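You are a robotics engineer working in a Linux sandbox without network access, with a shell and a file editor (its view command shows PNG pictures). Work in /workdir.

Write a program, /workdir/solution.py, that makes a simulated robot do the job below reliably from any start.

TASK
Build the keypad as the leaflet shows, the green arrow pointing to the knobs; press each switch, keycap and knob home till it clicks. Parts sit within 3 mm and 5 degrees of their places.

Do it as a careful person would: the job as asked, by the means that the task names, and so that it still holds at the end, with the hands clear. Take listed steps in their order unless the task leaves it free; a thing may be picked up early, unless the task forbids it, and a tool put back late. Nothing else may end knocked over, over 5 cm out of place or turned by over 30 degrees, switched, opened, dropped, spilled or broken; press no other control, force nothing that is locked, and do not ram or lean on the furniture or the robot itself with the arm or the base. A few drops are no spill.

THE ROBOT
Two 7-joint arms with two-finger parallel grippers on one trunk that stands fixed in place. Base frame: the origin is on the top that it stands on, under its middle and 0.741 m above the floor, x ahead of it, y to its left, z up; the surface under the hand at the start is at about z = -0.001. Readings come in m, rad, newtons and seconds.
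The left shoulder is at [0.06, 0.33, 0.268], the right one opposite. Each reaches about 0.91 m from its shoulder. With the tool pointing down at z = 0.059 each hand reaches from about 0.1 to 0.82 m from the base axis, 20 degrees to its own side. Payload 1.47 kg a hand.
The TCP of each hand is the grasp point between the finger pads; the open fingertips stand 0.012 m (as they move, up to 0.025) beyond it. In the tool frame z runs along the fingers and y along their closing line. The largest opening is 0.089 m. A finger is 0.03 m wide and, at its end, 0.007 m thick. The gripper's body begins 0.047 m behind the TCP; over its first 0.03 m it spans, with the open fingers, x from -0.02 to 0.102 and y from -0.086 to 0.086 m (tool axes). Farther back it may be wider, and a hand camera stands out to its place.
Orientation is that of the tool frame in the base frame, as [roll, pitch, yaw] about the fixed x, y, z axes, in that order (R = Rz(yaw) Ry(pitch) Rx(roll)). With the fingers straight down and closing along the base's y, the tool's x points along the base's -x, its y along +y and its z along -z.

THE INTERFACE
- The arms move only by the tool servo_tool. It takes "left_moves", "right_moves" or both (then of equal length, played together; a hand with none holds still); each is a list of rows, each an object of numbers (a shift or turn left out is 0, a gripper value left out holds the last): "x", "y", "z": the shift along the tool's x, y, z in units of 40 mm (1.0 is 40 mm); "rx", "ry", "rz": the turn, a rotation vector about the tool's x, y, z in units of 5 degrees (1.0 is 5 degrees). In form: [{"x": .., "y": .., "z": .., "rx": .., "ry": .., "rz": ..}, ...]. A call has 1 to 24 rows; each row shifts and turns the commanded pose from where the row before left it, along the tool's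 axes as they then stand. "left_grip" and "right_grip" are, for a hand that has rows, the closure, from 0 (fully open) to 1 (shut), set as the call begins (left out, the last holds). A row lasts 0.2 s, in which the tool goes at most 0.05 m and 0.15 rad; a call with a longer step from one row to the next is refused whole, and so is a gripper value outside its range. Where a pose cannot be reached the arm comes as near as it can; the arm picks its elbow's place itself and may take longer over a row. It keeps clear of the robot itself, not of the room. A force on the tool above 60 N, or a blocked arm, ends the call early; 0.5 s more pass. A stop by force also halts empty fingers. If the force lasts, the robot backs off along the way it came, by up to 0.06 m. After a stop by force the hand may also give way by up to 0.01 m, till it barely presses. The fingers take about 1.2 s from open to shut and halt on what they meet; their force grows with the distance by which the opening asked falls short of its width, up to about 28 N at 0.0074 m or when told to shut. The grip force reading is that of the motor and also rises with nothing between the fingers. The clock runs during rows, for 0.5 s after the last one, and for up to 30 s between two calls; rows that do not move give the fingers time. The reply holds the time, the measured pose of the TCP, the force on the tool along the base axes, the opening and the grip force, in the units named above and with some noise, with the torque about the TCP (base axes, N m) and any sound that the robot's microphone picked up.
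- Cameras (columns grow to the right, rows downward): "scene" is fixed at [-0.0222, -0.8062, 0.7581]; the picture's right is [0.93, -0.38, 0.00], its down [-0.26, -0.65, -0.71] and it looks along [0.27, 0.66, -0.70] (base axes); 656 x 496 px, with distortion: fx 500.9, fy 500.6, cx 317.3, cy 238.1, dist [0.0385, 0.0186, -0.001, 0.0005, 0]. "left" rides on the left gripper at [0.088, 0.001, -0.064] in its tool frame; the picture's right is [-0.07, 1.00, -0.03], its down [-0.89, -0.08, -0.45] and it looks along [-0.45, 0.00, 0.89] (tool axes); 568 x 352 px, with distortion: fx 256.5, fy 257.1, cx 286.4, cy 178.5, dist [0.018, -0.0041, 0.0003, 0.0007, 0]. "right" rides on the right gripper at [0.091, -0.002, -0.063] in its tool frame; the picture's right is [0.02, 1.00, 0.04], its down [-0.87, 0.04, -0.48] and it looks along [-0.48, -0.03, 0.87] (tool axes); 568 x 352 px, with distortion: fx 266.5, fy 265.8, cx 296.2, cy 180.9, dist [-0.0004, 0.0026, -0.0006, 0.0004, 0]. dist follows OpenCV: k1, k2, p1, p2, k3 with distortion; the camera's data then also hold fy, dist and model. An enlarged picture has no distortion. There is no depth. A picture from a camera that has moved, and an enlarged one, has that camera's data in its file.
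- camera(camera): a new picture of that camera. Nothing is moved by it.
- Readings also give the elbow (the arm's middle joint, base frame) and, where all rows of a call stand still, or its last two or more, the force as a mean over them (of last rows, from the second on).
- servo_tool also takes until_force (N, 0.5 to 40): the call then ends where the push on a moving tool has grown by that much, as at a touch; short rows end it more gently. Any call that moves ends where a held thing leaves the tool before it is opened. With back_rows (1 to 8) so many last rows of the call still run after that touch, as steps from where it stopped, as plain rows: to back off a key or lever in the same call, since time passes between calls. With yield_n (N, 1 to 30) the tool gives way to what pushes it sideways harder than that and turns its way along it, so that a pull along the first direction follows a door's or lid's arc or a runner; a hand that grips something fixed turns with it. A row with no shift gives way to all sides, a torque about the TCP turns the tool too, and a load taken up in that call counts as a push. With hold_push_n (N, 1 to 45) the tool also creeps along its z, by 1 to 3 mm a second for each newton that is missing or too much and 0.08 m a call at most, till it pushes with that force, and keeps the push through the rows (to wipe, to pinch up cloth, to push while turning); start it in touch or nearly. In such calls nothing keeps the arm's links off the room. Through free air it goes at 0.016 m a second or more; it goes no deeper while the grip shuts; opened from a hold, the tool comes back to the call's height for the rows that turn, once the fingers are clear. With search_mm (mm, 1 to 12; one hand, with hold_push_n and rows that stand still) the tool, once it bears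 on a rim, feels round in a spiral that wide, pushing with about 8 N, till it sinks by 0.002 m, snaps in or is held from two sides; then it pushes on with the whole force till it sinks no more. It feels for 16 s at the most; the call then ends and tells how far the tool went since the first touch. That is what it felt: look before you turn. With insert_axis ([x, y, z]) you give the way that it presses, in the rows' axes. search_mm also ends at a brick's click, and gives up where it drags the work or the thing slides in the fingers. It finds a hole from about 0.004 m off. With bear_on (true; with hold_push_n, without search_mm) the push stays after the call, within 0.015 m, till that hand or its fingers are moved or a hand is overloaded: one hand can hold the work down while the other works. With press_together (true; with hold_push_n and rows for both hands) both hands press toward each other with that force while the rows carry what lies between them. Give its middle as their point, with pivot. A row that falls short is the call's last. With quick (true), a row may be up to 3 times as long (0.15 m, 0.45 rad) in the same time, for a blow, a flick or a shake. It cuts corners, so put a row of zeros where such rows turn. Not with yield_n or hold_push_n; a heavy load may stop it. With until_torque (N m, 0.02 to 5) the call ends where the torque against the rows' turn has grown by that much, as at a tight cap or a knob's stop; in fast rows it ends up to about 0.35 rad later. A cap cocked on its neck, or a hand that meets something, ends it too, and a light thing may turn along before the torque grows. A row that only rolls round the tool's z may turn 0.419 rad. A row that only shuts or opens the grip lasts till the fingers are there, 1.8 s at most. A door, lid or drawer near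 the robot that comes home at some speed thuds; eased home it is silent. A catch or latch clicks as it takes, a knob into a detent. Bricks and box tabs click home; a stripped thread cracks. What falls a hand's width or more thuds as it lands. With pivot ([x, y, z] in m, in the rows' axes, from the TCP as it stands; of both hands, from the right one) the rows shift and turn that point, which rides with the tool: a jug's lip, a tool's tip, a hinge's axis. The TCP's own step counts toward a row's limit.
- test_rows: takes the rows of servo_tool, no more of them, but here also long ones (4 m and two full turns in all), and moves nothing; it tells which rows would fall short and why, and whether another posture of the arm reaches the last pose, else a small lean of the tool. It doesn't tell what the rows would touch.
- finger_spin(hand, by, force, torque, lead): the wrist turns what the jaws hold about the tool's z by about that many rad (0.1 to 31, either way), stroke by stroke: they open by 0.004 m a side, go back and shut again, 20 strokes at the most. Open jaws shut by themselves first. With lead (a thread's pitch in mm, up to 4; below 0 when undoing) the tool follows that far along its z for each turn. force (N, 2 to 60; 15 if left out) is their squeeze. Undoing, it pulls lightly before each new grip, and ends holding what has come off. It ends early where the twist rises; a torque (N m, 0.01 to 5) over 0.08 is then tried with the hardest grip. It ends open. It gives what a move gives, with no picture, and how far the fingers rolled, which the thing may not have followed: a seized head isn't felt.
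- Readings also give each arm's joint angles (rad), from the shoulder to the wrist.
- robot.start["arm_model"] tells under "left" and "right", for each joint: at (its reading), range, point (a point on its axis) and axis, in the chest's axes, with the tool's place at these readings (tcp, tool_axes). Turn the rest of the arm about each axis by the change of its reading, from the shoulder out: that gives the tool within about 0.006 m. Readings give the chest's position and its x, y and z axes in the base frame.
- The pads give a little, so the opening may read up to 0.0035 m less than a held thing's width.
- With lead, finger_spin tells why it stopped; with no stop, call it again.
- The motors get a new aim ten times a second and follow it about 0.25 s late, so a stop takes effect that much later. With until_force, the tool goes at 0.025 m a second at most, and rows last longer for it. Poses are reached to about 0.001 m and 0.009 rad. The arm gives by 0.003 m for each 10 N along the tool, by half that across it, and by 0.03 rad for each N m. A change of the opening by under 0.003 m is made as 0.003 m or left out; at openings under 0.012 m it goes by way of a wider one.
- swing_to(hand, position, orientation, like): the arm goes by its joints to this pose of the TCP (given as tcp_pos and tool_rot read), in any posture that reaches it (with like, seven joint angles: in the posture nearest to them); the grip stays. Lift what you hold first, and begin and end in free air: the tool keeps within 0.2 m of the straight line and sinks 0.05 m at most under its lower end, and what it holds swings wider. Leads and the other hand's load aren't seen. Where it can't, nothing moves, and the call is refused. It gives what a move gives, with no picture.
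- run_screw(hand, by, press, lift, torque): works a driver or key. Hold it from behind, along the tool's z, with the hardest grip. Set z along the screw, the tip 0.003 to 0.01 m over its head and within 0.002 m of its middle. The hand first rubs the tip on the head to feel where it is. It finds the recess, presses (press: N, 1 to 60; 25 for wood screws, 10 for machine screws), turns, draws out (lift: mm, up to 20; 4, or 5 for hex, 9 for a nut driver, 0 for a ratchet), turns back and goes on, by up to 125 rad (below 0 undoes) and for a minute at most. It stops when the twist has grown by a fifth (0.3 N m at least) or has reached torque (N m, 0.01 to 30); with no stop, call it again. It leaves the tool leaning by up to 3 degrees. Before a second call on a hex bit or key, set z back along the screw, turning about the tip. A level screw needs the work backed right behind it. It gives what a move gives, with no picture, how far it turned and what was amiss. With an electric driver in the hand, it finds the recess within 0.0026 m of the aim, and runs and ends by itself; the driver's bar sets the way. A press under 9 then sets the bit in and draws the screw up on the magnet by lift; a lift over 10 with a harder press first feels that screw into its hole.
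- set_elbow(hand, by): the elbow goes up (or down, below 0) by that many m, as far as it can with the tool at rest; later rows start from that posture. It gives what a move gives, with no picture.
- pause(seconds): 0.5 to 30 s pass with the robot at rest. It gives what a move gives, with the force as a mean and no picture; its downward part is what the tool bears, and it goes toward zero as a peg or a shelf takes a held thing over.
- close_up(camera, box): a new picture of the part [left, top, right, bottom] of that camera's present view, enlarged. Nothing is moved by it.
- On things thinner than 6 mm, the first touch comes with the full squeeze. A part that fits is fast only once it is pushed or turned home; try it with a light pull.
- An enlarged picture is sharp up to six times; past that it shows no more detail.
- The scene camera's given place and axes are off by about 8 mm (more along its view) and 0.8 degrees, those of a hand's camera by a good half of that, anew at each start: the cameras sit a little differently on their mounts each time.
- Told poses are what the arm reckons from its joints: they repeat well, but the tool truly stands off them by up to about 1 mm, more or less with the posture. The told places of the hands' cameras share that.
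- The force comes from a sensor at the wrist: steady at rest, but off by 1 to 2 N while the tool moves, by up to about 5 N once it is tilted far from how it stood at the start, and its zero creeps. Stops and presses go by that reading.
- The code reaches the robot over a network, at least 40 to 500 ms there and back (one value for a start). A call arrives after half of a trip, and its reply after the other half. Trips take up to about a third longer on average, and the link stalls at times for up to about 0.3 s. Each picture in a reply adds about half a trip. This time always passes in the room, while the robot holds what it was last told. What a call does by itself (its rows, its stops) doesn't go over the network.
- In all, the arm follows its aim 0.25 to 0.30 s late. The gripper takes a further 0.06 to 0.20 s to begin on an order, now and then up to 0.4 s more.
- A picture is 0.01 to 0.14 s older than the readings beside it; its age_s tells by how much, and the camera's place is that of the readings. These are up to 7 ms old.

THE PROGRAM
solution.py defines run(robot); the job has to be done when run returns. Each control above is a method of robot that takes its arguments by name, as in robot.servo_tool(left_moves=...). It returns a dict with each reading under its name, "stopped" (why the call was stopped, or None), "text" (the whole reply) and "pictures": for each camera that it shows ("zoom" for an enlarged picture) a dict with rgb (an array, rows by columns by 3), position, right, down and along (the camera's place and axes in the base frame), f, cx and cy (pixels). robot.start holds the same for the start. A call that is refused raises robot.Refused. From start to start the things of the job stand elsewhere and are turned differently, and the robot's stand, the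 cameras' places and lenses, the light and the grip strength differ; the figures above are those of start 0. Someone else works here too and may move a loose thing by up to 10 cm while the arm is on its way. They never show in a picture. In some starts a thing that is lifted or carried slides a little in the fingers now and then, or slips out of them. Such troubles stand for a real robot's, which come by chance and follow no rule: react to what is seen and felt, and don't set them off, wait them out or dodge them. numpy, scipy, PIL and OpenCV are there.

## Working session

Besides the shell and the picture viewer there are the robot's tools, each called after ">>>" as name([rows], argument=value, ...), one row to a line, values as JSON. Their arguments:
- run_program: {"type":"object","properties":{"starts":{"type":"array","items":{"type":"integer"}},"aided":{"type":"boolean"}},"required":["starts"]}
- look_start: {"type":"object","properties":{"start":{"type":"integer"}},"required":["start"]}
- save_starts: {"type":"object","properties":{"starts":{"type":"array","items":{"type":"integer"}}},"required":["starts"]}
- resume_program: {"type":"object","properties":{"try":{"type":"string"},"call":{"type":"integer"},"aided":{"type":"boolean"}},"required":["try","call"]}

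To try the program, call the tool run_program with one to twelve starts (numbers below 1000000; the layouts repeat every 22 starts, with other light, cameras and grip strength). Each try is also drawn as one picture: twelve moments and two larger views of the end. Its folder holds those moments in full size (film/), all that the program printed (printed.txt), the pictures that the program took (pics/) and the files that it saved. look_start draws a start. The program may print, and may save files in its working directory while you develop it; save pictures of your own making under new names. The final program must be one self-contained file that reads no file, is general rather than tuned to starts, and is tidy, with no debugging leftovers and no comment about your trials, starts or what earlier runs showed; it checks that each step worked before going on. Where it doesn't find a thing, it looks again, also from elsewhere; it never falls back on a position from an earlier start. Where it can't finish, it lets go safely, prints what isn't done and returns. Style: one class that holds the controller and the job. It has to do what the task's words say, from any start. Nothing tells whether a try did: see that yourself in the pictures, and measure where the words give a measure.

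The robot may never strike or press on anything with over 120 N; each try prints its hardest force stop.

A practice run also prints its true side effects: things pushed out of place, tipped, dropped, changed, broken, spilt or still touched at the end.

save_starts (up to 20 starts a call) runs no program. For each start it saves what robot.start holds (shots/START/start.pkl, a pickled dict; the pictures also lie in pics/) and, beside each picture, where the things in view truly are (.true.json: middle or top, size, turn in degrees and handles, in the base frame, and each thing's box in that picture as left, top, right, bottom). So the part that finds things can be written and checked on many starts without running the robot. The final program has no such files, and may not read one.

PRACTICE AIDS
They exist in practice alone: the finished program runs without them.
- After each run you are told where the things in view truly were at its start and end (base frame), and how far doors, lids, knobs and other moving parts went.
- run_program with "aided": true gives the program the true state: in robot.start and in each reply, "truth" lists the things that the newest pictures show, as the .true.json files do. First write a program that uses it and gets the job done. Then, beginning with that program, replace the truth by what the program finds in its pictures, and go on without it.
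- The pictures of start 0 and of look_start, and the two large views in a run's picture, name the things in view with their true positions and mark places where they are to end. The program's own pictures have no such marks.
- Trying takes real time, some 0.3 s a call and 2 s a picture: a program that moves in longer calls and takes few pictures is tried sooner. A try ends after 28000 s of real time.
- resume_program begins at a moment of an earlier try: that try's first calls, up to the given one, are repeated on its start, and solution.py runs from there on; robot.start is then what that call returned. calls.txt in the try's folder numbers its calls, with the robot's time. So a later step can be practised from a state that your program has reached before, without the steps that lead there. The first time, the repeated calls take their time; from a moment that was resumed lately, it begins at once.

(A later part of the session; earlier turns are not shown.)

```bash
cd /workdir && sed -n 1,300p src/g_job.py
```

```text
    # ------------------------------------------------------------ the case

    def plate_height(self):
        return self.table + CASE_HEIGHT * self.scale

    def case_block(self):
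        return body("case", self.case.place, self.case.axes, self.scale)

    def spot_case(self, view, span=8 * MM):
        """The case in this view, or None. It takes less to believe that it is still where it was than that it is elsewhere."""
        rough = view.camera not in self.calibrations
        if self.case:
            guess = body("plate", lifted(self.case.place, self.plate_height()), turn("z", yaw_of(self.case)), self.scale)
            case = fit_case(view, guess, self.stacks, span, rough)
            if case.seen >= 3 and case.likeness > (0.45 if case_shift(guess, case) < 2 * MM else 0.6):
                self.case = case
                return case
        case = find_case(view, self.plate_height(), self.scale, self.stacks, rough)
        if case.likeness < 0.68 or case.seen < 5 or self.sight(view, in_room(case, lifted(SEATS, 0))).sum() < 3:
            return None
        self.case = case
        return case

    def seek_case(self, first_views=()):
        views = itertools.chain(first_views, self.survey(focus=self.case and self.case.place), self.survey())
        if not any(self.spot_case(view) for view in views):
            raise LookupError("the case is nowhere to be seen")

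    def sight_case(self, hand):
        """Looks at the empty sockets from all the sides that the hand can reach, high and low by turns."""
        sightings = []
        bearing = np.arctan2(*(self.case.place - SHOULDER[hand])[1::-1])
        rolls = np.radians([-150, -90, -30, 30, 90, 150]) * (-1 if wrap(self.pose(hand)[3] - bearing) > 0 else 1)
        for yaw in bearing + rolls:
            height, back = ((0.075, 0.03), (0.14, 0.0))[len(sightings) % 3 == 1]
            middle = in_room(self.case, lifted(SOCKETS.mean(0), 0)) - back * heading(yaw)
            poses = np.array([pose_at(middle + side * heading(yaw + np.pi / 2), self.table + height + lift, yaw)
                              for lift in (0, 0.05) for side in (0, -0.04, 0.04)])
            if not self.travel(hand, poses[np.argmin(self.pose_costs(hand, poses) + 0.1 * np.arange(6))], opening=0.0):
                continue
            view, before = self.look(hand), self.case
            case = self.spot_case(view, 20 * MM)
            if not case:
                self.seek_case()
            if not case or sightings and norm((case.place - before.place)[:2]) > 30 * MM:
                raise RuntimeError("the case is not where it was")
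            holes = [seated(case, seat, "hole") for seat in range(len(SOCKETS))]
            sightings.append((case, match_edges(view, holes, 0.7 * MM, 1.5 * MM)))
        if not sightings:
            self.seek_case()
        if len(sightings) < 3:
            raise RuntimeError(f"the {hand} hand can't get round the case")
        return sightings

    def touch_plate(self, hand, case):
        """The height at which the hand's shut fingers meet the plate."""
        poses = np.array([pose_at(in_room(case, (x, 0, 0)), case.place[2], yaw_of(case) + yaw)
                          for x in (0.0, 0.03, -0.05) for yaw in np.arange(8) * np.pi / 4])
        for pose in self.best_first(hand, poses)[:8]:
            if self.travel(hand, self.above(pose), pose, opening=0.0):
                self.move(hand, raised(pose, 0.02))
                touched = self.feel(hand, raised(pose, -0.016), slow=0.036)
                height = self.pose(hand)[2]
                self.rise(hand)
                if touched:
                    return height
                break
        raise RuntimeError(f"the {hand} hand did not touch the plate")

    def calibrate(self, hand):
        """Measures the hand's camera, the size of the keypad and the table's height on the empty case."""
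        sightings = self.sight_case(hand)
        _, case, disagreement = fit_mount(sightings)
        if disagreement > 0.6 * MM:
            raise RuntimeError("the views of the case disagree")
        height = self.touch_plate(hand, case)
        self.calibrations[hand] = Item(sightings=sightings, height=height, scale=case.scale)
        self.scale = np.mean([one.scale for one in self.calibrations.values()])
        self.table = np.mean([one.height for one in self.calibrations.values()]) - CASE_HEIGHT * self.scale
        for camera, one in self.calibrations.items():
            self.mount[camera], self.case, _ = fit_mount(one.sightings, one.height, self.scale)

    # ------------------------------------------------------------ the loose parts

    def missing(self):
        """The kinds of the parts that are neither fitted nor known to lie somewhere."""
        known = [part.kind for part in self.parts + list(filter(None, self.held.values()))]
        return Counter(NEEDED) - Counter(known + [kind for stack in self.stacks for kind in stack])

    def spots_on_table(self, view):
        """Pairs of (place, how far off it may be) where the view shows something small on the table."""
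        spots = small_things(view, self.table + 8 * MM)
        beside = (abs(on_body(self.case, spots)[:, :2]) > CASE_HALF + (8 * MM if self.trace is None else -5 * MM)).any(1)
        if self.trace is None:
            beside &= ~hidden(view.position, spots, [self.case_block()])
        for spot in spots[beside]:
            if all(norm(spot - middle_of(part)) > (20 * MM if self.trace is None else 6 * MM) for part in self.parts):
                yield lifted(spot, self.table), 18 * MM

    def spots_on_case(self):
        """Pairs of (place, how far off it may be) that cover where a part may have fallen on the case."""
        for seat, stack in enumerate(self.stacks):
            fitting = {"hole": ["switch"], "shaft": ["knob"], "switch": COLOURS}.get(stack[-1], [])
            for kind in set(fitting) & set(self.missing()):
                home = seated(self.case, seat, kind).place
                if norm((home - self.trace)[:2]) < 0.04:
                    yield home + MM * UP, 2 * MM
        for tile in itertools.product((-0.052, 0, 0.052), (-0.024, 0.024), [0]):
            yield in_room(self.case, tile), 28 * MM

    def take_stock(self, view, spots, dismissed):
        """Adds the parts that the view shows at these spots. Spots that show none are added to dismissed."""
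        zoom = None
        for spot, span in spots:
            middle = spot + 8 * MM * UP
            if (not self.missing() or not self.sight(view, middle[None])[0]
                    or sum(norm(spot - known) < 10 * MM for known in dismissed) > 2):
                continue
            if not zoom or not in_picture(zoom, project(zoom, middle + lifted(SQUARE, 0) * max(span, 18 * MM))).all():
                zoom = self.look(view.camera, middle, span + 0.018)
            known = [thing for thing in self.parts + assembly(self.case, self.stacks)[1:]
                     if thing.shape.solids and norm(thing.place - spot) < span + 0.04]
            zoom.blinds = view.blinds + known + [moved(self.case_block(), -0.2 * MM * UP)] * int(spot[2] < self.table + MM)
            part = identify(zoom, self.missing(), spot, self.scale, span)
            if part.likeness > 0.66 and all(norm(middle_of(part) - middle_of(thing)) > 9 * MM or thing.kind == "shaft"
                                            for thing in known):
                self.parts.append(part)
            else:
                dismissed.append(spot)

    def note_bare_spots(self, view):
        """Keeps in mind where, among the parts, the view shows room to put one down."""
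        spots = lifted([thing.place + 0.05 * heading(angle) for thing in self.parts + [self.case]
                        for angle in self.random.uniform(0, 2 * np.pi, 4)], self.table)
        spots = spots[self.sight(view, spots)]
        if len(spots):
            self.bare_spots += list(spots[is_bare(view, spots)])

    def seek_parts(self):
        """Looks for the missing parts, first of all near the trace: the place where one was last known to be."""
        views = self.survey(self.calibrations, self.trace)
        if self.trace is not None:
            nearest = min(self.calibrations, key=lambda hand: norm(self.pose(hand)[:3] - self.trace))
            views = itertools.chain([self.look(nearest)], views)
        dismissed = []
        for view in views:
            self.take_stock(view, self.spots_on_table(view), dismissed)
            if self.trace is not None:
                self.take_stock(view, self.spots_on_case(), dismissed)
            self.note_bare_spots(view)
            if not self.missing():
                self.trace = None
                return
        self.vain_searches += 1
        if self.vain_searches > 2:
            raise LookupError("nowhere to be seen: " + ", ".join(self.missing().elements()))

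    # ------------------------------------------------------------ choosing how to hold a part

    def opening_for(self, kind, margin):
        return GRIP_WIDTH[kind] * self.scale + 2 * margin

    def crowding(self, poses, part, things):
        """A cost for each pose at which the fingers come near one of these bodies, open or on the part."""
        things = [thing for thing in things if thing is not part]
        wide, close = (finger_room(poses, self.opening_for(part.kind, margin), things) for margin in (4 * MM, -MM))
        return np.where(wide < 0, np.inf, np.maximum(3 * MM - wide, 0) / MM) + 3 * (close < 0)

    def grasps(self, part):
        """Poses at which the fingers can take a standing part, each with a cost for being tilted, askew or off its middle."""
        for yaw in np.arange(16) * np.pi / 8:
            askew = 0.0 if part.kind == "knob" else abs(wrap(yaw, np.pi / 2))
            for tilt, ahead in [(0, 0), (0, 7), (0, -7), (20, 9.5), (-20, -9.5), (40, 11.3)] if askew < 0.5 else []:
                pose = low_pose(part.place + GRIP_HEIGHT[part.kind] * self.scale * UP, yaw_of(part) + yaw, tilt, ahead)
                yield pose, 3 * abs(pose[4]) + 4 * askew + 1.5 * bool(ahead and not tilt)

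    @staticmethod
    def righting_grasps(part):
        """Poses at which the fingers can take a fallen part, with their costs.

        A tilted hand can right it; a straight one can only carry it to where there is more room.
        """
        for quarter in range(4):
            ways = [(0, 0, 5.0), (0, 7, 6.0), (0, -7, 6.0)]
            if quarter == 0 or part.tip == 180:
                ways += [(-25, 0, 0.0), (-14, 0, 0.8), (-25, -6, 1.5)]
            if quarter == 2 or part.tip == 180:
                ways += [(55, 10, 2.0)]
            for tilt, ahead, cost in ways:
                yield low_pose(foot_of(part) + 1.5 * MM * UP, yaw_of(part) + quarter * np.pi / 2, tilt, ahead), cost

    @staticmethod
    def gripped(part, tcp, axes):
        """How a part sits in the tool once the fingers have centred and squared it.

        A fallen part is reckoned to be tipped by just as much as this grasp can make good.
        """
        yaw, tilt = pose_of(tcp, axes)[3:]
        spin = turn("z", wrap(yaw - yaw_of(part), np.pi / 2))
        if part.tip:
            spin = turn("z", yaw) @ turn("y", -np.sign(round(tilt, 1)) * RIGHTING) @ part.axes.T
        middle = middle_of(part)
        return held_by(moved(part, axes[:, 1] * ((tcp - middle) @ axes[:, 1]), spin, middle), tcp, axes)

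    def seat_poses(self, held, seat):
        """The poses that bring a held part home at a seat, each with a cost for the room that the fingers have."""
        home = seated(self.case, seat, held.kind)
        turns = np.arange(0, 6.2, max(symmetry(held.kind), np.pi / 6))
        poses = poses_for(held, home.place, yaw_of(home) + turns)
        neighbours = [seated(self.case, k, stack[-1]) for k, stack in enumerate(self.stacks) if k != seat]
        return poses, self.crowding(poses, held, neighbours)

    def pick_options(self, parts, seat=None):
        """Triples of (hand, part, grasp), best first. It counts against a grasp if it won't do at the seat."""
        options = []
        for part in parts:
            poses, costs = map(np.array, zip(*(self.righting_grasps if part.tip else self.grasps)(part)))
            near = [thing for thing in self.parts + assembly(self.case, self.stacks) if norm(thing.place - part.place) < 0.07]
            costs += self.crowding(poses, part, near + [self.case_block()])
            ends = [] if seat is None else [self.seat_poses(self.gripped(part, *frame), seat) for frame in zip(*tool_frames(poses))]
            for hand in self.calibrations:
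                total = costs + self.effort(hand, poses)
                if ends:
                    seat_poses, seat_costs = map(np.concatenate, zip(*ends))
                    total += 2 * self.failed_seats[hand, seat]
                    total += np.minimum((self.pose_costs(hand, seat_poses) + seat_costs).reshape(len(poses), -1).min(1), 2.5)
                options += [(cost, hand, part, pose) for cost, pose in zip(total, poses) if np.isfinite(cost)]
        return [option[1:] for option in sorted(options, key=lambda option: option[0])]

    # ------------------------------------------------------------ picking and putting down

    def fetch(self, parts, seat=None):
        """Picks up one of these parts. Returns the hand that holds it."""
        for hand, part, pose in self.pick_options(parts, seat)[:12]:
            if self.travel(hand, self.above(pose), pose, opening=self.opening_for(part.kind, 4 * MM)):
                self.pick(hand, part, pose)
                return hand
        self.drag_clear(parts[0])
        raise RuntimeError(f"the {parts[0].kind} was hemmed in")

    def hover_at_best(self, poses, costs, *shifts):
        """Takes the hand that is better placed, shut, to above the best of these poses. Returns it and the pose's index."""
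        totals = {(hand, k): total for hand in self.calibrations
                  for k, total in enumerate(self.effort(hand, poses) + costs) if np.isfinite(total)}
        for hand, k in sorted(totals, key=totals.get)[:10]:
            if self.travel(hand, self.above(poses[k]), poses[k], *(poses[k] + shift[k] for shift in shifts), opening=0.0):
                return hand, k
        raise RuntimeError("a part is out of reach")

    def drag_clear(self, part):
        """Draws a part out into the open with the shut fingers resting on its top."""
        top = lifted(middle_of(part), in_room(part, part.shape.corners)[:, 2].max())
        others = [thing for thing in self.parts + assembly(self.case, self.stacks) + [self.case_block()] if thing is not part]
        poses, pulls, costs = [], [], []
        for way in np.arange(16) * np.pi / 8:
            track = middle_of(part) + np.linspace(0.005, 0.03, 4)[:, None] * heading(way)
            room = np.min([gaps_to(others, track), leaflet_gap(self.leaflet, track) / 2,
                           *(cylinder_gap(track, *cylinder) / 2 for cylinder in TRUNK + list(FOOT.values()))], axis=0)
            for yaw, tilt in itertools.product(way + np.arange(4) * np.pi / 2, (15, -15)):
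                poses.append(low_pose(top, yaw, tilt, np.sign(tilt) * 14.5))
                pulls.append((*0.03 * heading(way), 0, 0))
                costs.append(150 * np.maximum(0.04 - room, 0).mean())
        poses = np.array(poses)
        hand, k = self.hover_at_best(poses, costs + 5.0 * (finger_room(poses, 0.0, others) < 0), pulls)
        self.lose_track(part)
        self.parts = [known for known in self.parts if norm(known.place - part.place) > 0.035]
        if self.feel(hand, raised(poses[k], -4 * MM), slow=9 * MM):
            self.shift(hand, np.array(pulls[k][:3]) / 8, 8)

    def lose_track(self, part):
        self.parts = [known for known in self.parts if known is not part]
        self.trace = part.place

    def pick(self, hand, part, pose):
        """Takes the part, over which the hand hovers, with the fingertips at this pose."""
        view = self.look(hand, middle_of(part), 0.022)
        seen = identify(view, [part.kind], foot_of(part), self.scale, 8 * MM, GLARE)
        twist = wrap(yaw_of(seen) - yaw_of(part), symmetry(part.kind, part.tip))
        self.lose_track(part)
        if seen.likeness < 0.55 or seen.tip != part.tip or abs(twist) > np.radians(30):
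            raise RuntimeError(f"the {part.kind} does not lie as it was seen")
        pose = pose + (*(foot_of(seen) - foot_of(part)), twist, 0)
        touched = self.feel(hand, pose, slow=3 * MM)
        if self.pose(hand)[2] < pose[2] + 2.5 * MM:
            pose[2] = self.pose(hand)[2] + MM if touched else pose[2]
            self.settle(hand, pose, (1.5 * MM, 1.5 * MM, 0.6 * MM))
            self.set_opening(hand, 0.0)
            if abs(self.gap(hand) - self.opening_for(part.kind, 0)) < (6 * MM if part.tip else 2.5 * MM):
                self.held[hand], self.trace = self.gripped(seen, *self.frame(hand)), None
                self.bare_spots.append(seen.place)
                return self.rise(hand)
            self.set_opening(hand, max(self.opening_for(part.kind, 4 * MM), self.gap(hand) + 5 * MM))
        self.failed_poses[hand].append(pose)
        raise RuntimeError(f"the {part.kind} could not be taken where it was seen")

    def carried(self, hand):
        tcp, axes = self.frame(hand)
        return moved(self.held[hand], tcp, axes, np.zeros(3))
```

```bash
cd /workdir && sed -n 300,600p src/g_job.py
```

```text
    def look_past(self, hand):
        """A view of the room in which the held part counts as a blind."""
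        view = self.look(hand)
        if self.held[hand]:
            view.blinds = view.blinds + [self.carried(hand)]
        return view

    def check_hold(self, hand):
        """Looks how the part sits in the fingers. Returns whether it was made out."""
        part = self.carried(hand)
        view = self.look(hand, middle_of(part), 0.02)
        seen = find_held(view, part, self.frame(hand)[1])
        if seen.likeness < 0.5:
            return False
        if seen.axes[:, 2] @ part.axes[:, 2] > np.cos(np.radians(3)):
            # The picture tells a small change of range or pitch less surely than the grasp did.
            slide, ray = middle_of(seen) - middle_of(part), unit(middle_of(part) - view.position)
            doubt = 0.75 if norm(np.cross(slide, ray)) < 1.2 * MM else 0.0
            seen = moved(part, slide - doubt * ray * (slide @ ray))
        self.held[hand] = held_by(seen, *self.frame(hand))
        return True

    def let_go(self, hand):
        self.held[hand] = None
        self.set_opening(hand, self.gap(hand) + 6 * MM)
        self.rise(hand)

    def put_down(self, hand):
        """Stands the held part on a bare spot of the table where it is easy to take again, square to the case if it can."""
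        held = self.held[hand]
        spots = lifted(self.bare_spots[-300:], self.table)
        free = (abs(on_body(self.case, spots)[:, :2]) > CASE_HALF + 0.04).any(1)
        for part in self.parts:
            free &= norm(spots - part.place) > 0.042
        turns = np.tile(np.arange(4) * np.pi / 2, len(spots))
        poses = poses_for(held, np.repeat(spots, 4, 0), yaw_of(self.case) + turns)
        poses[:, 2] = np.maximum(poses[:, 2], self.table + FINGER_HALF * abs(np.sin(poses[:, 4])))
        handy = sum(np.minimum(self.pose_costs(one, poses * (1, 1, 1, 1, 0)), 1).reshape(-1, 4).mean(1)
                    for one in self.calibrations)
        for pose in self.best_first(hand, poses, np.repeat(np.where(free, handy, np.inf), 4) + 0.5 * (turns > 0))[:10]:
            lookout = self.above(np.r_[pose[:4], min(pose[4], np.radians(20))])
            if not self.travel(hand, lookout, self.above(pose), pose):
                continue
            if is_bare(self.look_past(hand), lifted(pose, self.table)[None])[0]:
                self.move(hand, self.above(pose))
                self.feel(hand, raised(pose, -8 * MM), slow=16 * MM)
                if self.pose(hand)[2] < pose[2] + 8 * MM:
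                    self.shift(hand, MM * UP)
                    self.trace = pose[:3]
                    return self.let_go(hand)
                self.rise(hand)
            self.failed_poses[hand].append(pose)
        raise RuntimeError(f"there is no room to put the {held.kind} down")

    # ------------------------------------------------------------ fitting

    def sight_seat(self, hand):
        """Finds the case anew from where the hand is."""
        before = self.case
        found = self.spot_case(self.look_past(hand))
        if not found or case_shift(before, found) > 12 * MM:
            self.rise(hand)
            if not found:
                self.seek_case()
            raise RuntimeError("the case has moved")

    def line_up(self, hand, seat):
        """Brings the held part to just above its seat, by sight of both. Returns whether it got there."""
        for _ in range(4):
            if not self.check_hold(hand):
                return False
            self.sight_seat(hand)
            poses, _ = self.seat_poses(self.held[hand], seat)
            home = poses[np.argmin(abs(wrap(poses[:, 3] - self.pose(hand)[3])))]
            if abs(home[4] - self.pose(hand)[4]) > np.radians(12):
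                return False
            entry = top_of(seated(self.case, seat, self.stacks[seat][-1])) - seated(self.case, seat, self.held[hand].kind).place
            ready = raised(home, entry[2] + 2.5 * MM)
            if norm(ready[:3] - self.pose(hand)[:3]) < 2.5 * MM:
                self.settle(hand, ready, (0.45 * MM, 0.45 * MM, 2 * MM))
                return True
            self.feel(hand, ready, slow=3 * MM)
        return False

    def press(self, hand, most):
        """Pushes down harder step by step till something clicks, the hand slips or the push is at its most.

        Then eases off. Returns the last push.
        """
        clicks, unloaded, height = self.clicks, self.force(hand), self.pose(hand)[2]
        # An arm that pushes down spreads away from its shoulder, which would drag the case along.
        lean = 0.2 * unit(lifted(SHOULDER[hand] - self.pose(hand)[:3], 0))
        load, pushed = np.zeros(3), np.zeros(3)
        for _ in range(10):
            if self.clicks > clicks or load[2] > most or self.pose(hand)[2] < height - 2.5 * MM:
                break
            step = MM * (lean - UP) + lifted(load * ARM_GIVE, 0) / 2
            self.shift(hand, step, 3)
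            load, pushed = self.force(hand) - unloaded, pushed + 3 * step
        if norm(load) > 5:
            self.shift(hand, lifted(-pushed, min(-pushed[2], load[2] * ARM_GIVE[2])))
        return load[2]

    def way_to_go(self, hand, seat):
        """How far the held part is above its home."""
        part = self.carried(hand)
        return (part.place - seated(self.case, seat, part.kind).place)[2]

    def push_home(self, hand, seat):
        """Sinks the lined-up part, feels for the way in if it stands on a rim, and presses it. Returns whether it went in."""
        clicks, unloaded = self.clicks, self.force(hand)
        self.shift(hand, -2 * MM * UP, int(self.way_to_go(hand, seat) / (2 * MM)) + 3, until_force=4.0)
        if self.clicks == clicks and self.way_to_go(hand, seat) > ENTERED:
            self.servo(hand, [{}] * 6, hold_push_n=12, search_mm=2, insert_axis=(-UP @ self.frame(hand)[1]).tolist())
            self.shift(hand, (self.force(hand) - unloaded) * ARM_GIVE)
        way_to_go = self.way_to_go(hand, seat)
        if self.clicks == clicks and way_to_go < ENTERED + 2 * MM:
            self.press(hand, 18)
        return self.clicks > clicks or way_to_go < ENTERED

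    def insert(self, hand, seat):
        """Carries the held part to its seat and sets it in. Returns whether it went in."""
        poses, crowding = self.seat_poses(self.held[hand], seat)
        if not any(self.travel(hand, self.above(pose), pose) for pose in self.best_first(hand, poses, crowding)[:3]):
            return False
        for _ in range(3):
            if not self.line_up(hand, seat):
                break
            ready = self.pose(hand)
            if self.push_home(hand, seat):
                return True
            self.move(hand, np.r_[self.pose(hand)[:2], ready[2:]], step=3 * MM)
        self.rise(hand)
        return False

    def sits_in(self, part, seat):
        """Whether a loose part stands in this seat the right way round, so that a press would send it home."""
        home = seated(self.case, seat, part.kind)
        return (norm(part.place - home.place) < 3 * MM and part.axes[2, 2] > np.cos(np.radians(10))
                and (part.kind == "knob" or abs(wrap(yaw_of(part) - yaw_of(home), symmetry(part.kind))) < np.radians(8)))

    def press_top(self, part, seat):
        """Presses with shut fingers on a part that stands in its seat, till it clicks."""
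        top = top_of(part)
        poses = np.array([low_pose(top, yaw, tilt, np.sign(tilt) * 14)
                          for yaw in yaw_of(self.case) + np.arange(8) * np.pi / 4 for tilt in (0, 20, -20)])
        hand, k = self.hover_at_best(poses, 4 * abs(poses[:, 4]))
        self.lose_track(part)
        self.sight_seat(hand)
        home = seated(self.case, seat, part.kind)
        seen = find_part(self.look(hand, middle_of(home), 0.022), part.kind, home.place + MM * UP, self.scale, 4 * MM, GLARE)
        if seen.likeness < 0.55 or not self.sits_in(seen, seat):
            raise RuntimeError(f"the {part.kind} does not stand in its seat")
        pose = poses[k] + (*(top_of(home) - top), 0, 0)
        clicks = self.clicks
        touched = self.feel(hand, raised(pose, -4 * MM), slow=9 * MM)
        proud = self.pose(hand)[2] - pose[2] if touched else np.inf
        push = self.press(hand, 46) if self.clicks == clicks and proud < 4 * MM else 0.0
        self.rise(hand)
        # A part that is down and bears the hardest push has clicked before.
        if self.clicks == clicks and (push < 35 or proud > 1.2 * MM):
            raise RuntimeError(f"the {part.kind} did not click")
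        self.trace = None

    def busy_hand(self):
        return next((hand for hand in HANDS if self.held[hand]), None)

    def candidates(self, kind):
        """The loose parts of a kind. One that has fallen on the case is taken first."""
        parts = [part for part in self.parts if part.kind == kind]
        return [part for part in parts if part.place[2] > self.table + 0.01] or parts

    def tidy_up(self):
        """Finds the parts whose places aren't known and stands up those that have fallen over."""
        for _ in range(6):
            hand = self.busy_hand()
            if hand and not self.held[hand].tip:
                return
            if not hand:
                while self.missing():
                    self.seek_parts()
                fallen = [part for part in self.parts if part.tip]
                if not fallen:
                    return
                hand = self.fetch(fallen)
            self.put_down(hand)
        raise RuntimeError("a part will not stand up")

    def fit(self, seat, kind):
        """Gets a part of this kind into the seat and presses it till it clicks."""
        self.tidy_up()
        standing = next((part for part in self.parts if part.kind == kind and self.sits_in(part, seat)), None)
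        if not standing:
            hand = self.busy_hand() or self.fetch(self.candidates(kind), seat)
            clicks = self.clicks
            if not self.insert(hand, seat):
                self.failed_seats[hand, seat] += 1
                self.put_down(hand)
                raise RuntimeError(f"the {kind} did not go in")
            if self.clicks == clicks:
                standing = seated(self.case, seat, kind)
                self.parts.append(standing)
            else:
                self.stacks[seat].append(kind)
            self.let_go(hand)
        if standing:
            self.press_top(standing, seat)
            self.stacks[seat].append(kind)

    # ------------------------------------------------------------ the job

    def recover(self):
        """Gets the hands up from the work after a step that failed, and notes what they have lost."""
        for hand in HANDS:
            if self.held[hand] and self.gap(hand) < 5 * MM:
                self.held[hand], self.trace = None, self.pose(hand)[:3]
            self.rise(hand)

    def persist(self, step, *arguments, tries=10):
        """Tries a step till it works, each time with the hands up from the work."""
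        for remaining in reversed(range(tries)):
            try:
                for hand in HANDS:
                    self.rise(hand)
                return step(*arguments)
            except (RuntimeError, self.robot.Refused):
                if not remaining:
                    raise

    def steps(self):
        """Pairs of (seat, kind of part) in the leaflet's order."""
        return [*enumerate(["switch"] * len(SOCKETS)), *enumerate(self.colours or ["keycap"] * len(SOCKETS)),
                *enumerate(["knob"] * len(SHAFTS), len(SOCKETS))]

    def build(self):
        self.read_leaflet()
        self.persist(self.seek_case, [self.first_views[hand] for hand in HANDS], tries=3)
        for hand in sorted(HANDS, key=lambda hand: norm(SHOULDER[hand] - self.case.place)):
            with contextlib.suppress(RuntimeError):
                self.persist(self.calibrate, hand, tries=4)
        if not self.calibrations:
            raise RuntimeError("neither hand could measure the case")
        for seat, kind in self.steps():
            self.persist(lambda: kind in self.stacks[seat] or self.fit(seat, kind))

    def inspect(self):
        """Looks at the finished keypad till each cap and knob has been seen in its seat, the right way round."""
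        doubtful = {seat: stack[-1] for seat, stack in enumerate(self.stacks)}
        for view in itertools.islice(self.survey(self.calibrations, self.case.place), 3):
            for seat, kind in list(doubtful.items()) if self.spot_case(view) else []:
                home = seated(self.case, seat, kind)
                seen = find_part(self.look(view.camera, middle_of(home)), kind, home.place, self.scale, 3 * MM, GLARE)
                if seen.likeness > 0.5 and self.sits_in(seen, seat):
                    del doubtful[seat]
            if not doubtful:
                return
        raise RuntimeError("not seen in their seats: " + ", ".join(doubtful.values()))

    def withdraw(self, hand):
        """Sets down what the hand still holds and lifts it clear of the work."""
        with contextlib.suppress(RuntimeError, self.robot.Refused):
            if self.held[hand]:
                self.persist(self.put_down, hand, tries=1)
        with contextlib.suppress(RuntimeError, self.robot.Refused):
            if self.held[hand]:
                self.feel(hand, raised(self.pose(hand), self.table - self.pose(hand)[2]), slow=0.08)
                self.let_go(hand)
            self.move(hand, raised(self.pose(hand), max(self.table + 0.18 - self.pose(hand)[2], 0)))

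    def work(self):
        try:
            self.build()
            self.persist(self.inspect, tries=2)
        except (RuntimeError, LookupError, self.robot.Refused) as trouble:
            undone = [f"{kind} in seat {seat + 1}" for seat, kind in self.steps() if kind not in self.stacks[seat]]
            print(f"Stopped: {trouble}. Not fitted: {', '.join(undone) or 'nothing'}.")
        else:
            print("The keypad is built.")
        for hand in HANDS:
            self.withdraw(hand)


def run(robot):
    KeypadJob(robot).work()
```

```bash
cd /workdir && cat dev/spy.py dev/sab.py dev/full.py dev/sum.py dev/t_sim.py dev/ed.py
```

```text
# ---- development wrapper: logs calls, keeps pictures
import pickle, time, traceback, copy
np.set_printoptions(suppress=True,linewidth=250,precision=4)
LOG=open('log.txt','w')
def log(*a): print(*a,file=LOG,flush=True)
def _f(v,d=1): return ' '.join(str(round(float(x),d)) for x in v)
def _p(p): return _f(np.r_[p[:3]*1000,np.degrees(wrap(p[3:]))])
class Spy:
    def __init__(s,r): s.r=r; s.start=r.start; s.Refused=r.Refused; s.n=0; s.truth=r.start.get('truth'); s.f=open('pics.pkl','wb'); s.tag=''; s.job=None
    def __getattr__(s,name):
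        def call(**kw):
            try: o=getattr(s.r,name)(**kw)
            except s.Refused as e: s.n+=1; log(s.n,'REFUSED',name,e); raise
            s.n+=1
            if o.get('truth'): s.truth=o['truth']
            who='/'.join([f.name for f in traceback.extract_stack()[-9:-1] if f.name not in('servo','move','look','wrapped','<genexpr>','persist','in_reach','route','follow','<lambda>')][-2:])
            if name=='test_rows':
                if 'every row' not in o['text'] or o['text'] not in vars(s).setdefault('texts',set()): vars(s).setdefault('texts',set()).add(o['text']); log(s.n,'test',who,o['text'][:330].replace('\n',' / '))
            elif name in('close_up','camera'):
                p=dict(list(o['pictures'].values())[0]); p['rgb']=cv2.imencode('.jpg',p['rgb'],[1,97,cv2.IMWRITE_JPEG_SAMPLING_FACTOR,cv2.IMWRITE_JPEG_SAMPLING_FACTOR_444])[1]; j=s.job
                pickle.dump(dict(p,n=s.n,camera=kw['camera'],tag=s.tag,who=who,truth=o.get('truth'),white=j.white,mount=j.mount[kw['camera']],table=j.table,scale=j.scale,case=j.case and (j.case.place,j.case.axes),gap=j.gap(kw['camera']) if kw['camera']!='scene' else 0,held=(lambda b:b and (b.kind,b.place,b.axes))(j.held.get(kw['camera'])),frame=j.frame(kw['camera']) if kw['camera']!='scene' else None,stacks=j.stacks),s.f); s.f.flush()
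                log(s.n,'pic',who,s.tag)
            else:
                h=kw.get('hand') or ('left' if 'left_moves' in kw else 'right')
                extra=[l[:200] for l in o['text'].split('\n') if not l.startswith(('clock','left_','right_','chest','hardest','stops so','head pan')) and 'joints allow' not in l]
                extra=['TOUCH' if 'as much as was asked' in l else 'SANK' if 'sank and bears' in l else l.replace('the '+h+' tool went since the first touch','went') for l in extra]
                if name=='set_elbow': extra=['ELBOW',kw['by'],s.job.readings[h+'_elbow'],o[h+'_elbow']]+extra
                p=pose_of(np.array(o[h+'_tcp_pos']),Rotation.from_euler('xyz',o[h+'_tool_rot']).as_matrix())
                log(s.n,who,h[0],'t%.0f'%o['clock'],'[%s]'%_p(p),'F',_f(o[h+'_force']),'g%.1f'%(o[h+'_finger_gap']*1000),*extra,'| q',o[h+'_joint angles'])
            return o
        return call

def _wrap(name,fmt,pre=None):
    cls=hasattr(KeypadJob,name); f=getattr(KeypadJob,name) if cls else globals()[name]
    def wrapped(*a,**k):
        if pre: pre(*a)
        try: o=f(*a,**k)
        except RuntimeError as e:
            if not getattr(e,'told',0): log('SETBACK',name,e); e.told=1
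            raise
        t=fmt and fmt(o,*a)
        if t: log('  #',name,t)
        return o
    if cls: setattr(KeypadJob,name,wrapped)
    else: globals()[name]=wrapped
def _b(b): return '%s [%s] yaw %.1f'%(b.kind,_f(b.place*1000),np.degrees(yaw_of(b)))+(' tip %.0f'%np.degrees(np.arccos(np.clip(b.axes[2,2],-1,1))) if b.axes[2,2]<.9995 else '')
def _state(j,*a):
    log('STEP',*a,'n',j.robot.n,'cpu %.0f'%time.process_time())
    d={k:v for k,v in vars(j).items() if k not in('robot','first_views','lens','readings')}
    d['calibrations']={h:Item(height=c.height,scale=c.scale) for h,c in j.calibrations.items()}
    pickle.dump(d,open('state_%d.pkl'%j.robot.n,'wb'))
def _rel(j,h): c=j.carried(h); k=np.argmin(norm(SEATS-on_body(j.case,c.place)[:2])); return _f((c.place-seated(j.case,k,c.kind).place)@turn('z',j.pose(h)[3])*1000)
_wrap('find_part',lambda o,*a:(o.likeness>.5 or len(a)>5 and a[5]==GLARE) and _b(o)+' like %.2f'%o.likeness)
_wrap('find_held',lambda o,v,b,ax:'%s d[%s] r[%s] like %.2f'%(o.kind,_f((middle_of(o)-middle_of(b))@ax*1000),_f(np.degrees(Rotation.from_matrix(o.axes@b.axes.T).as_rotvec()@ax)),o.likeness))
_wrap('fit_case',lambda o,*a:_b(o)+' like %.2f seen %d'%(o.likeness,o.seen))
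_wrap('fit_mount',lambda o,*a:'[%s] %s s %.4f dis %.2f n %d'%(_f(o[0]*1000),_b(o[1]),o[1].scale,o[2]*1000,len(a[0])))
_wrap('fit',None,_state)
_wrap('drag_clear',None,lambda j,p:log('DRAG',_b(p)))
def _pre(j,h,*path):
    s=j.pose(h); s[3]=path[0][3]-wrap(path[0][3]-s[3]); j._q=tracked_joints(h,j.joints(h),steps_along([s,*path],.045,.14)[None])[0,-1]; j._goal=path[-1]
def _post(o,j,h,*a):
    d=norm(arm_balls(h,j._q)-j.balls(h)).max()
    return d>.04 and norm(j.pose(h)[:3]-j._goal[:3])<.02 and 'SWERVE %s %.0f %s %s'%(h,d*1000,_f(j._q,2),_f(j.joints(h),2))
_wrap('move',_post,_pre)
_wrap('inspect',lambda *a:'OK')
_wrap('calibrate',None,lambda j,h:log('CAL',h))
_wrap('seek_parts',lambda o,j,*a:'PARTS missing %s'%dict(j.missing()),lambda j,*a:log('SEEK',dict(j.missing())))
_wrap('travel',lambda o,j,h,*s:not o and 'FAILED %s %s'%(h,_p(s[-1])))
_wrap('put_down',None,lambda j,h,*a:log('PUTDOWN',h))
_wrap('push_home',lambda o,j,h,*a:'PRESS %s %s %s t%.0f %s > %s'%(o,h[0],j.held[h].kind,np.degrees(j.pose(h)[4]),j._from,_rel(j,h)),lambda j,h,*a:vars(j).update(_from=_rel(j,h),_n=j.robot.n))
_press=KeypadJob.press
def wrapped(j,h,f,**k):
    if j.held[h]: j._from+=' > %s%s'%(_rel(j,h),' SEARCHED'*(j.robot.n>j._n+1))
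    n=j.robot.n; c=j.clicks; r=_press(j,h,f,**k); o=j.clicks>c
    if j.held[h]: j._from+=' push%d %s'%(j.robot.n-n,'' if o else 'NOCLICK')
    else: log('PRESS TOP',o,j.robot.n-n)
    return r
KeypadJob.press=wrapped
# saboteur: drops parts on purpose to practise the recovery
def drop(j,h,tilt,z=None):
    p=j.pose(h); p[4]=np.radians(tilt); p=j.above(p)
    if z: p[2]+=z
    if np.isfinite(j.pose_costs(h,p[None])[0]) and j.in_reach(h,[j.pose(h),p]): j.move(h,p)
    log('SABOTAGE',j.held[h].kind,_p(j.pose(h))); j.held[h]=None; j.trace=j.pose(h)[:3]
    j.set_opening(h,.04); p[4]=0; j.move(h,j.above(p),opening=0.0,rest=2)
_rg=KeypadJob.righting_grasps
def prelude(j):
    rng=np.random.default_rng(int(abs(j.case.place[0])*1e7))
    j.persist(j.tidy_up)
    for kind,inv in (('switch',0),(rng.choice(COLOURS),1),('knob',1),('switch',1)):
        h=j.persist(lambda:j.fetch(j.candidates(kind))); drop(j,h,rng.uniform(45,70),-.02)
        if inv:
            while j.missing(): j.seek_parts()
            f=[p for p in j.parts if p.tip]
            if f:
                KeypadJob.righting_grasps=staticmethod(lambda p:_rg(moved(p,spin=turn('z',np.pi),about=middle_of(p))))
                try: log('SABOTAGE invert'); j.put_down(j.fetch(f))
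                except RuntimeError as e: log('sabotage failed',e)
                KeypadJob.righting_grasps=staticmethod(_rg)
        j.persist(j.tidy_up); log('SABOTAGE mended',j.robot.n)
_tidy=KeypadJob.fit
def fit(j,*a):
    if not vars(j).get('_pre'): j._pre=1; prelude(j)
    return _tidy(j,*a)
KeypadJob.fit=fit
def run(robot):
    r=Spy(robot); j=r.job=KeypadJob(r)
    try: j.work(); log('DONE' if all(k in j.stacks[s] for s,k in j.steps()) else 'GAVE UP')
    except Exception: log('FAILED',traceback.format_exc())
import sys,glob,re,itertools
for d in sorted(glob.glob('/workdir/runs/%s*'%sys.argv[1])):
    L=[l.split('|')[0].rstrip() for l in open(d+'/log.txt')]; c=lambda k:sum(k in l for l in L)
    print('==',d.split('/')[-1],'DONE' if 'DONE' in L else 'FAIL '+[l for l in L if l][-1][:90],'clicks',c('snap'),'search',c('SANK')+c('SEARCHED'),'top',c('PRESS TOP'),'tilted',sum(bool(re.search(r'PRESS True . \w+ t-?\d\d',l)) for l in L),'unreach',c('travel FAILED'),'thud',c('thud'))
    out=[]; n=0
    for l in L:
        m=re.match(r'\d+',l); n=m.group() if m else n
        if re.search('SETBACK|PRESS False|REFUSED|passed its limit|stopped in|out of reach|thud|SWERVE|DRAG|leant',l) and 'SETBACK travel' not in l and 'ELBOW' not in l:
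            l=re.sub(r'\(the readings are.*|the force on the tool passed its|SETBACK \w+ |  # push_home |F [-\d. ]+(?=g)|; the commanded.*','',l); out.append((re.sub(r'^\d+ ','',l)[:170],n))
    for k,g in list(itertools.groupby(out,key=lambda o:o[0]))and itertools.islice(itertools.groupby(out,key=lambda o:o[0]),int(sys.argv[2]) if len(sys.argv)>2 else 12): print('  ',','.join(str(x[1]) for x in g),k)
# offline: plan all travels with a fake min-norm arm
__name__='x'; exec(open('dev/t_plan.py').read())
from multiprocessing import Pool
def setq(j,h,q):
    o,a=arm_frames(h,q); j.readings.update({h+'_joint angles':q,h+'_tcp_pos':o[6][0],h+'_tool_rot':Rotation.from_matrix(a[6][0]).as_euler('xyz')})
def one(i):
    j=job(i); st=Counter(); t0=time.process_time()
    def move(h,*path,**k):
        s=j.pose(h); s[3]=path[0][3]-wrap(path[0][3]-s[3]); S=steps_along([s,*path],.045,.14); st['rows']+=len(S); setq(j,h,tracked_joints(h,j.joints(h),S[None])[0,-1])
    def elbow(hand,by): st['elbow']+=1; setq(j,hand,likely_joints(hand,j.pose(hand))[0][0]); return {}
    j.move=move; j.in_reach=lambda *a:True; j.robot.set_elbow=elbow; j.robot.Refused=KeyError; out=[]
    for seat,kind in j.steps():
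        if not j.candidates(kind): j.stacks[seat].append(kind); continue
        for n,(h,part,p) in enumerate(j.pick_options(j.candidates(kind),seat)[:12]):
            if j.travel(h,j.above(p),p): break
        else: out.append('NONE:'+kind+str(j.candidates(kind)[0].place[:2])); j.stacks[seat].append(kind); continue
        held=j.gripped(part,*next(zip(*tool_frames(p)))); ps,cr=j.seat_poses(held,seat); j.parts=[q for q in j.parts if q is not part]
        ok=any(j.travel(h,j.above(q),q) for q in j.best_first(h,ps,cr)[:3])
        out.append(h[0]+('t%d'%np.degrees(p[4]) if p[4] else '')+'!'*n+'' if ok else h[0]+'HANDOVER'); j.stacks[seat].append(kind)
    return i,' '.join(out),dict(st),'%.0fs'%(time.process_time()-t0)
for i in map(int,sys.argv[1:]): print(*one(i),flush=True)
def sub(f,*pairs):
    f='/workdir/'+(f if '/' in f else 'src/'+f+'.py'); s=open(f).read()
    for a,b in zip(pairs[::2],pairs[1::2]):
        assert s.count(a)==1,(s.count(a),a); s=s.replace(a,b)
    open(f,'w').write(s)
def redef(f,name,new):
    """replace a function or method"""
    import re
    f='/workdir/src/'+f+'.py'; s=open(f).read(); m=re.search(r'^( *)def %s\('%name,s,re.M); ind=m.group(1)
    e=re.compile(r'\n+(?= {0,%d}\S)|\n*\Z'%len(ind)).search(s,m.end())
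    open(f,'w').write(s[:m.start()]+new.strip('\n')+s[e.start():] if new else s[:m.start()]+s[e.end():])
```

```bash
cd /workdir && cat dev/t_plan.py dev/lib.py; ls shots | tr '\n' ' '; cat src/b_leaflet.py
```

```text
exec(open('dev/lib.py').read())
class R: pass
def kind_of(n): return 'switch' if 'switch' in n else 'knob' if 'knob' in n else n.split()[0] if 'keycap' in n else None
def job(i):
    r=R(); r.start=shot(i); j=KeypadJob(r); T=truth(i)
    j.leaflet=locate_leaflet(sorted(filter(None,map(find_panel,j.first_views.values())),key=lambda p:p.misfit)); j.walls=likely_walls(j.leaflet,np.vstack([j.balls(h) for h in HANDS]))
    j.calibrations=dict.fromkeys(HANDS); j.colours=list(COLOURS)
    c=[t for t in T if 'case' in t['name']]
    if not c: return None
    c=c[0]; j.table=c['centre'][2]-.018; j.case=body('plate',lifted(c['centre'],j.plate_height()),turn('z',np.radians(c['turn_deg'] if 'turn_deg' in c else c['yaw'])),.96)
    j.parts=[body(kind_of(t['name']),lifted(t['centre'],j.table),turn('z',np.radians(t.get('turn_deg',t.get('yaw')))),.96) for t in T if kind_of(t['name'])]
    return j
if __name__=='__main__':
  for i in range(22):
    j=job(i)
    if not j: print(i,'no case'); continue
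    out=[]; t0=time.time()
    for seat,kind in j.steps():
        o=j.pick_options(j.candidates(kind),seat)
        if not o: out.append('-' if not any(p.kind==kind for p in j.parts) else 'NONE')
        else:
            h,part,p=o[0]; held=j.gripped(part,*next(zip(*tool_frames(p)))); ps,cr=j.seat_poses(held,seat); c=(j.pose_costs(h,ps)+cr).min(); g=j.pose_costs(h,p[None])[0]
            out.append(h[0]+('t%d'%np.degrees(p[4]) if p[4] else '')+('(%.1f,%.1f)'%(g,c) if max(g,c)>.6 else '')); j.parts=[q for q in j.parts if q is not part]
        j.stacks[seat].append(kind)
    print(i,j.case.place[:2],' '.join(out),'%.1fs'%(time.time()-t0))
import glob, sys, pickle, json, os, time
sys.path.insert(0,'/workdir/dev'); from mont import mont
exec(compile(''.join(open(_f).read() for _f in sorted(glob.glob('/workdir/src/*.py'))),'/workdir/solution.py','exec'))
np.set_printoptions(suppress=True,linewidth=200,precision=3)
def shot(i): return pickle.load(open(f'/workdir/shots/{i}/start.pkl','rb'))
def truth(i):
    out=[]
    for f in glob.glob(f'/workdir/shots/{i%22}/pics/*.true.json')+glob.glob(f'/workdir/shots/{i%22}/extra*.json'):
        for t in json.load(open(f))['things']:
            if not any(t['centre']==o['centre'] for o in out): out.append(t)
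    return out
def pics(run):
    f=open(glob.glob(f'/workdir/runs/{run}/pics.pkl')[0],'rb'); out=[]
    while True:
        try: p=pickle.load(f)
        except EOFError: return out
        p['rgb']=cv2.imdecode(p['rgb'],1); out.append(p)
def save(name,im): cv2.imwrite(f'/workdir/view/{name}.png',np.ascontiguousarray(np.clip(im,0,255).astype(np.uint8)[...,::-1]))
def vw(p,mount=None):
    t=make_view(p,p.get('camera') or p.get('hand')); t.rgb=(t.rgb/p.get('white',1)).astype('f4')
    v=remounted(t,p['mount'] if mount is None else mount); v.told=t
    if p.get('frame') is not None: v.blinds=t.blinds=fingers(*p['frame'],p.get('gap',.03))
    return v
def draw(v,things,zoom=2,gain=1.3,crop=None,blinds=(),spacing=.6e-3,text=None):
    im=cv2.resize(np.clip(v.rgb*gain,0,255).astype('u1'),None,fx=zoom,fy=zoom,interpolation=cv2.INTER_CUBIC)
    if things:
        m=match_edges(v,things,.5e-3,spacing); s=support(m)
        for u,k in zip(project(v,m.points),s): cv2.circle(im,tuple((((u+.5)*zoom-.5)*16).round().astype(int).tolist()),12,(0,255,0) if k>.5 else (255,0,0),-1,cv2.LINE_AA,4)
    if crop:
        c=(project(v,in_room(things[0],(0,0,.008)))*zoom).astype(int) if things else np.array(im.shape[1::-1])//2; im=cv2.getRectSubPix(im,(crop,crop),tuple(map(float,c)))
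    if text: cv2.putText(im,text,(3,14),0,.45,(255,255,0),1)
    return im
def carried(p):
    tcp,ax=p['frame']; return moved(body(*p['held'],p['scale']),tcp,ax,np.zeros(3))
import re
def moves(run):
    out=[]
    for l in open(f'/workdir/runs/{run}/log.txt'):
        m=re.match(r'(\d+) (\S+) ([lr]) t(\d+) \[(.*?)\].*\| q (\[.*\])',l)
        if m: p=np.array(m[5].split(),float); out.append(Item(n=int(m[1]),who=m[2],h='left' if m[3]=='l' else 'right',pose=np.r_[p[:3]/1000,np.radians(p[3:])],q=np.array(eval(m[6]))))
    return out
0 1 10 108 11 12 13 130 14 15 152 16 17 174 18 19 196 2 20 21 218 22 23 3 4 44 45 5 6 7 8 9 

# ---------------------------------------------------------------- the leaflet

# Printed colours of the keys and knobs, relative to the grey of the printed case.
PRINTED = {"red": (1.25, 0.45, 0.45), "yellow": (1.3, 0.95, 0.3), "green": (0.45, 0.85, 0.5),
           "blue": (0.4, 0.6, 1.2), "purple": (0.8, 0.45, 1.1), "white": (1.3, 1.3, 1.3),
           "black": (0.45, 0.45, 0.45), "knob": (1.35, 0.95, 0.3)}
PANEL_HALF = np.array([0.07, 0.0427])
# The leaflet's frame: origin in the middle of its foot, x to the reader's right, y away from the reader.
PANEL_PLACE = np.array([0.121, 0.03, 0.056])
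LEAFLET_SIZE = np.array([0.43, 0.2, 0.265])
LEAFLET_LEAN = np.radians(60)


def read_panel(rgb, quad):
    """Reads a quad as the leaflet's plan of the keypad: (misfit, the colour of each socket, the plan's grey)."""
    plan = np.float32(SQUARE * CASE_HALF * (1, -1))
    to_picture = cv2.getPerspectiveTransform(plan, np.float32(quad))

    def colour(centres, offsets):
        pixels = cv2.perspectiveTransform(np.float32(centres[:, None] + offsets), to_picture)
        return np.median(sample(rgb, pixels).astype(float) + 1, axis=1)

    ring = np.vstack([SQUARE * 4.5, (SQUARE + np.roll(SQUARE, 1, 0)) * 2.7]) * MM
    bare = colour(np.array([(x, y) for x in (-65, -30, 0, 35, 70) for y in (-42, 0, 42)]) * MM, SQUARE * MM)
    grey = np.median(bare, axis=0)
    cost = norm(colour(SOCKETS, ring)[:, None] / grey - np.array([PRINTED[name] for name in COLOURS]))
    sockets, names = linear_sum_assignment(cost)
    misfit = (cost[sockets, names].mean() + 0.5 * norm(colour(SHAFTS, ring) / grey - PRINTED["knob"]).mean()
              + norm(bare / grey - 1).mean())
    return misfit, [COLOURS[k] for k in names], grey


def find_panel(view):
    """The best match for the leaflet's plan in a view, or None."""
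    grey = cv2.GaussianBlur(cv2.cvtColor(view.rgb, cv2.COLOR_RGB2GRAY), (0, 0), 0.7)
    best = None
    for quad in dark_quads(grey, 30 * 1.1 ** np.arange(21), 300, 5):
        for k in range(4):
            corners = np.roll(quad, k, 0)
            misfit, colours, plate = read_panel(view.rgb, corners)
            if misfit < (best.misfit if best else 0.7):
                best = Item(view=view, corners=corners, misfit=misfit, colours=colours, grey=plate)
    return best


def locate_leaflet(panels):
    """The leaflet's frame, from views of its plan."""
    def misses(x):
        axes = turn("z", x[3]) @ turn("x", x[4])
        corners = x[:3] + lifted(SQUARE * PANEL_HALF * (1, -1) * x[5], 0) @ axes.T
        terms = [(x[2] - PANEL_PLACE[2]) / 0.005, (x[4] - LEAFLET_LEAN) / 0.01, (x[5] - 1) / 0.025]
        for panel in panels:
            off = project(panel.view, corners) - panel.corners
            terms += [*(off - off.mean(0)).ravel(), *off.mean(0) / (0.02 * panel.view.focal)]
        return np.array(terms)

    middle = on_level(panels[0].view, panels[0].corners.mean(0), PANEL_PLACE[2])
    foot = on_level(panels[0].view, panels[0].corners[[3, 2]], 0.015)
    yaw = np.arctan2(*(foot[1] - foot[0])[1::-1])
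    x = least_squares(misses, [*middle, yaw, LEAFLET_LEAN, 1.0], x_scale=0.01).x
    axes = turn("z", x[3])
    return Item(origin=lifted(x[:3] - axes @ PANEL_PLACE, 0.0), axes=axes)
```

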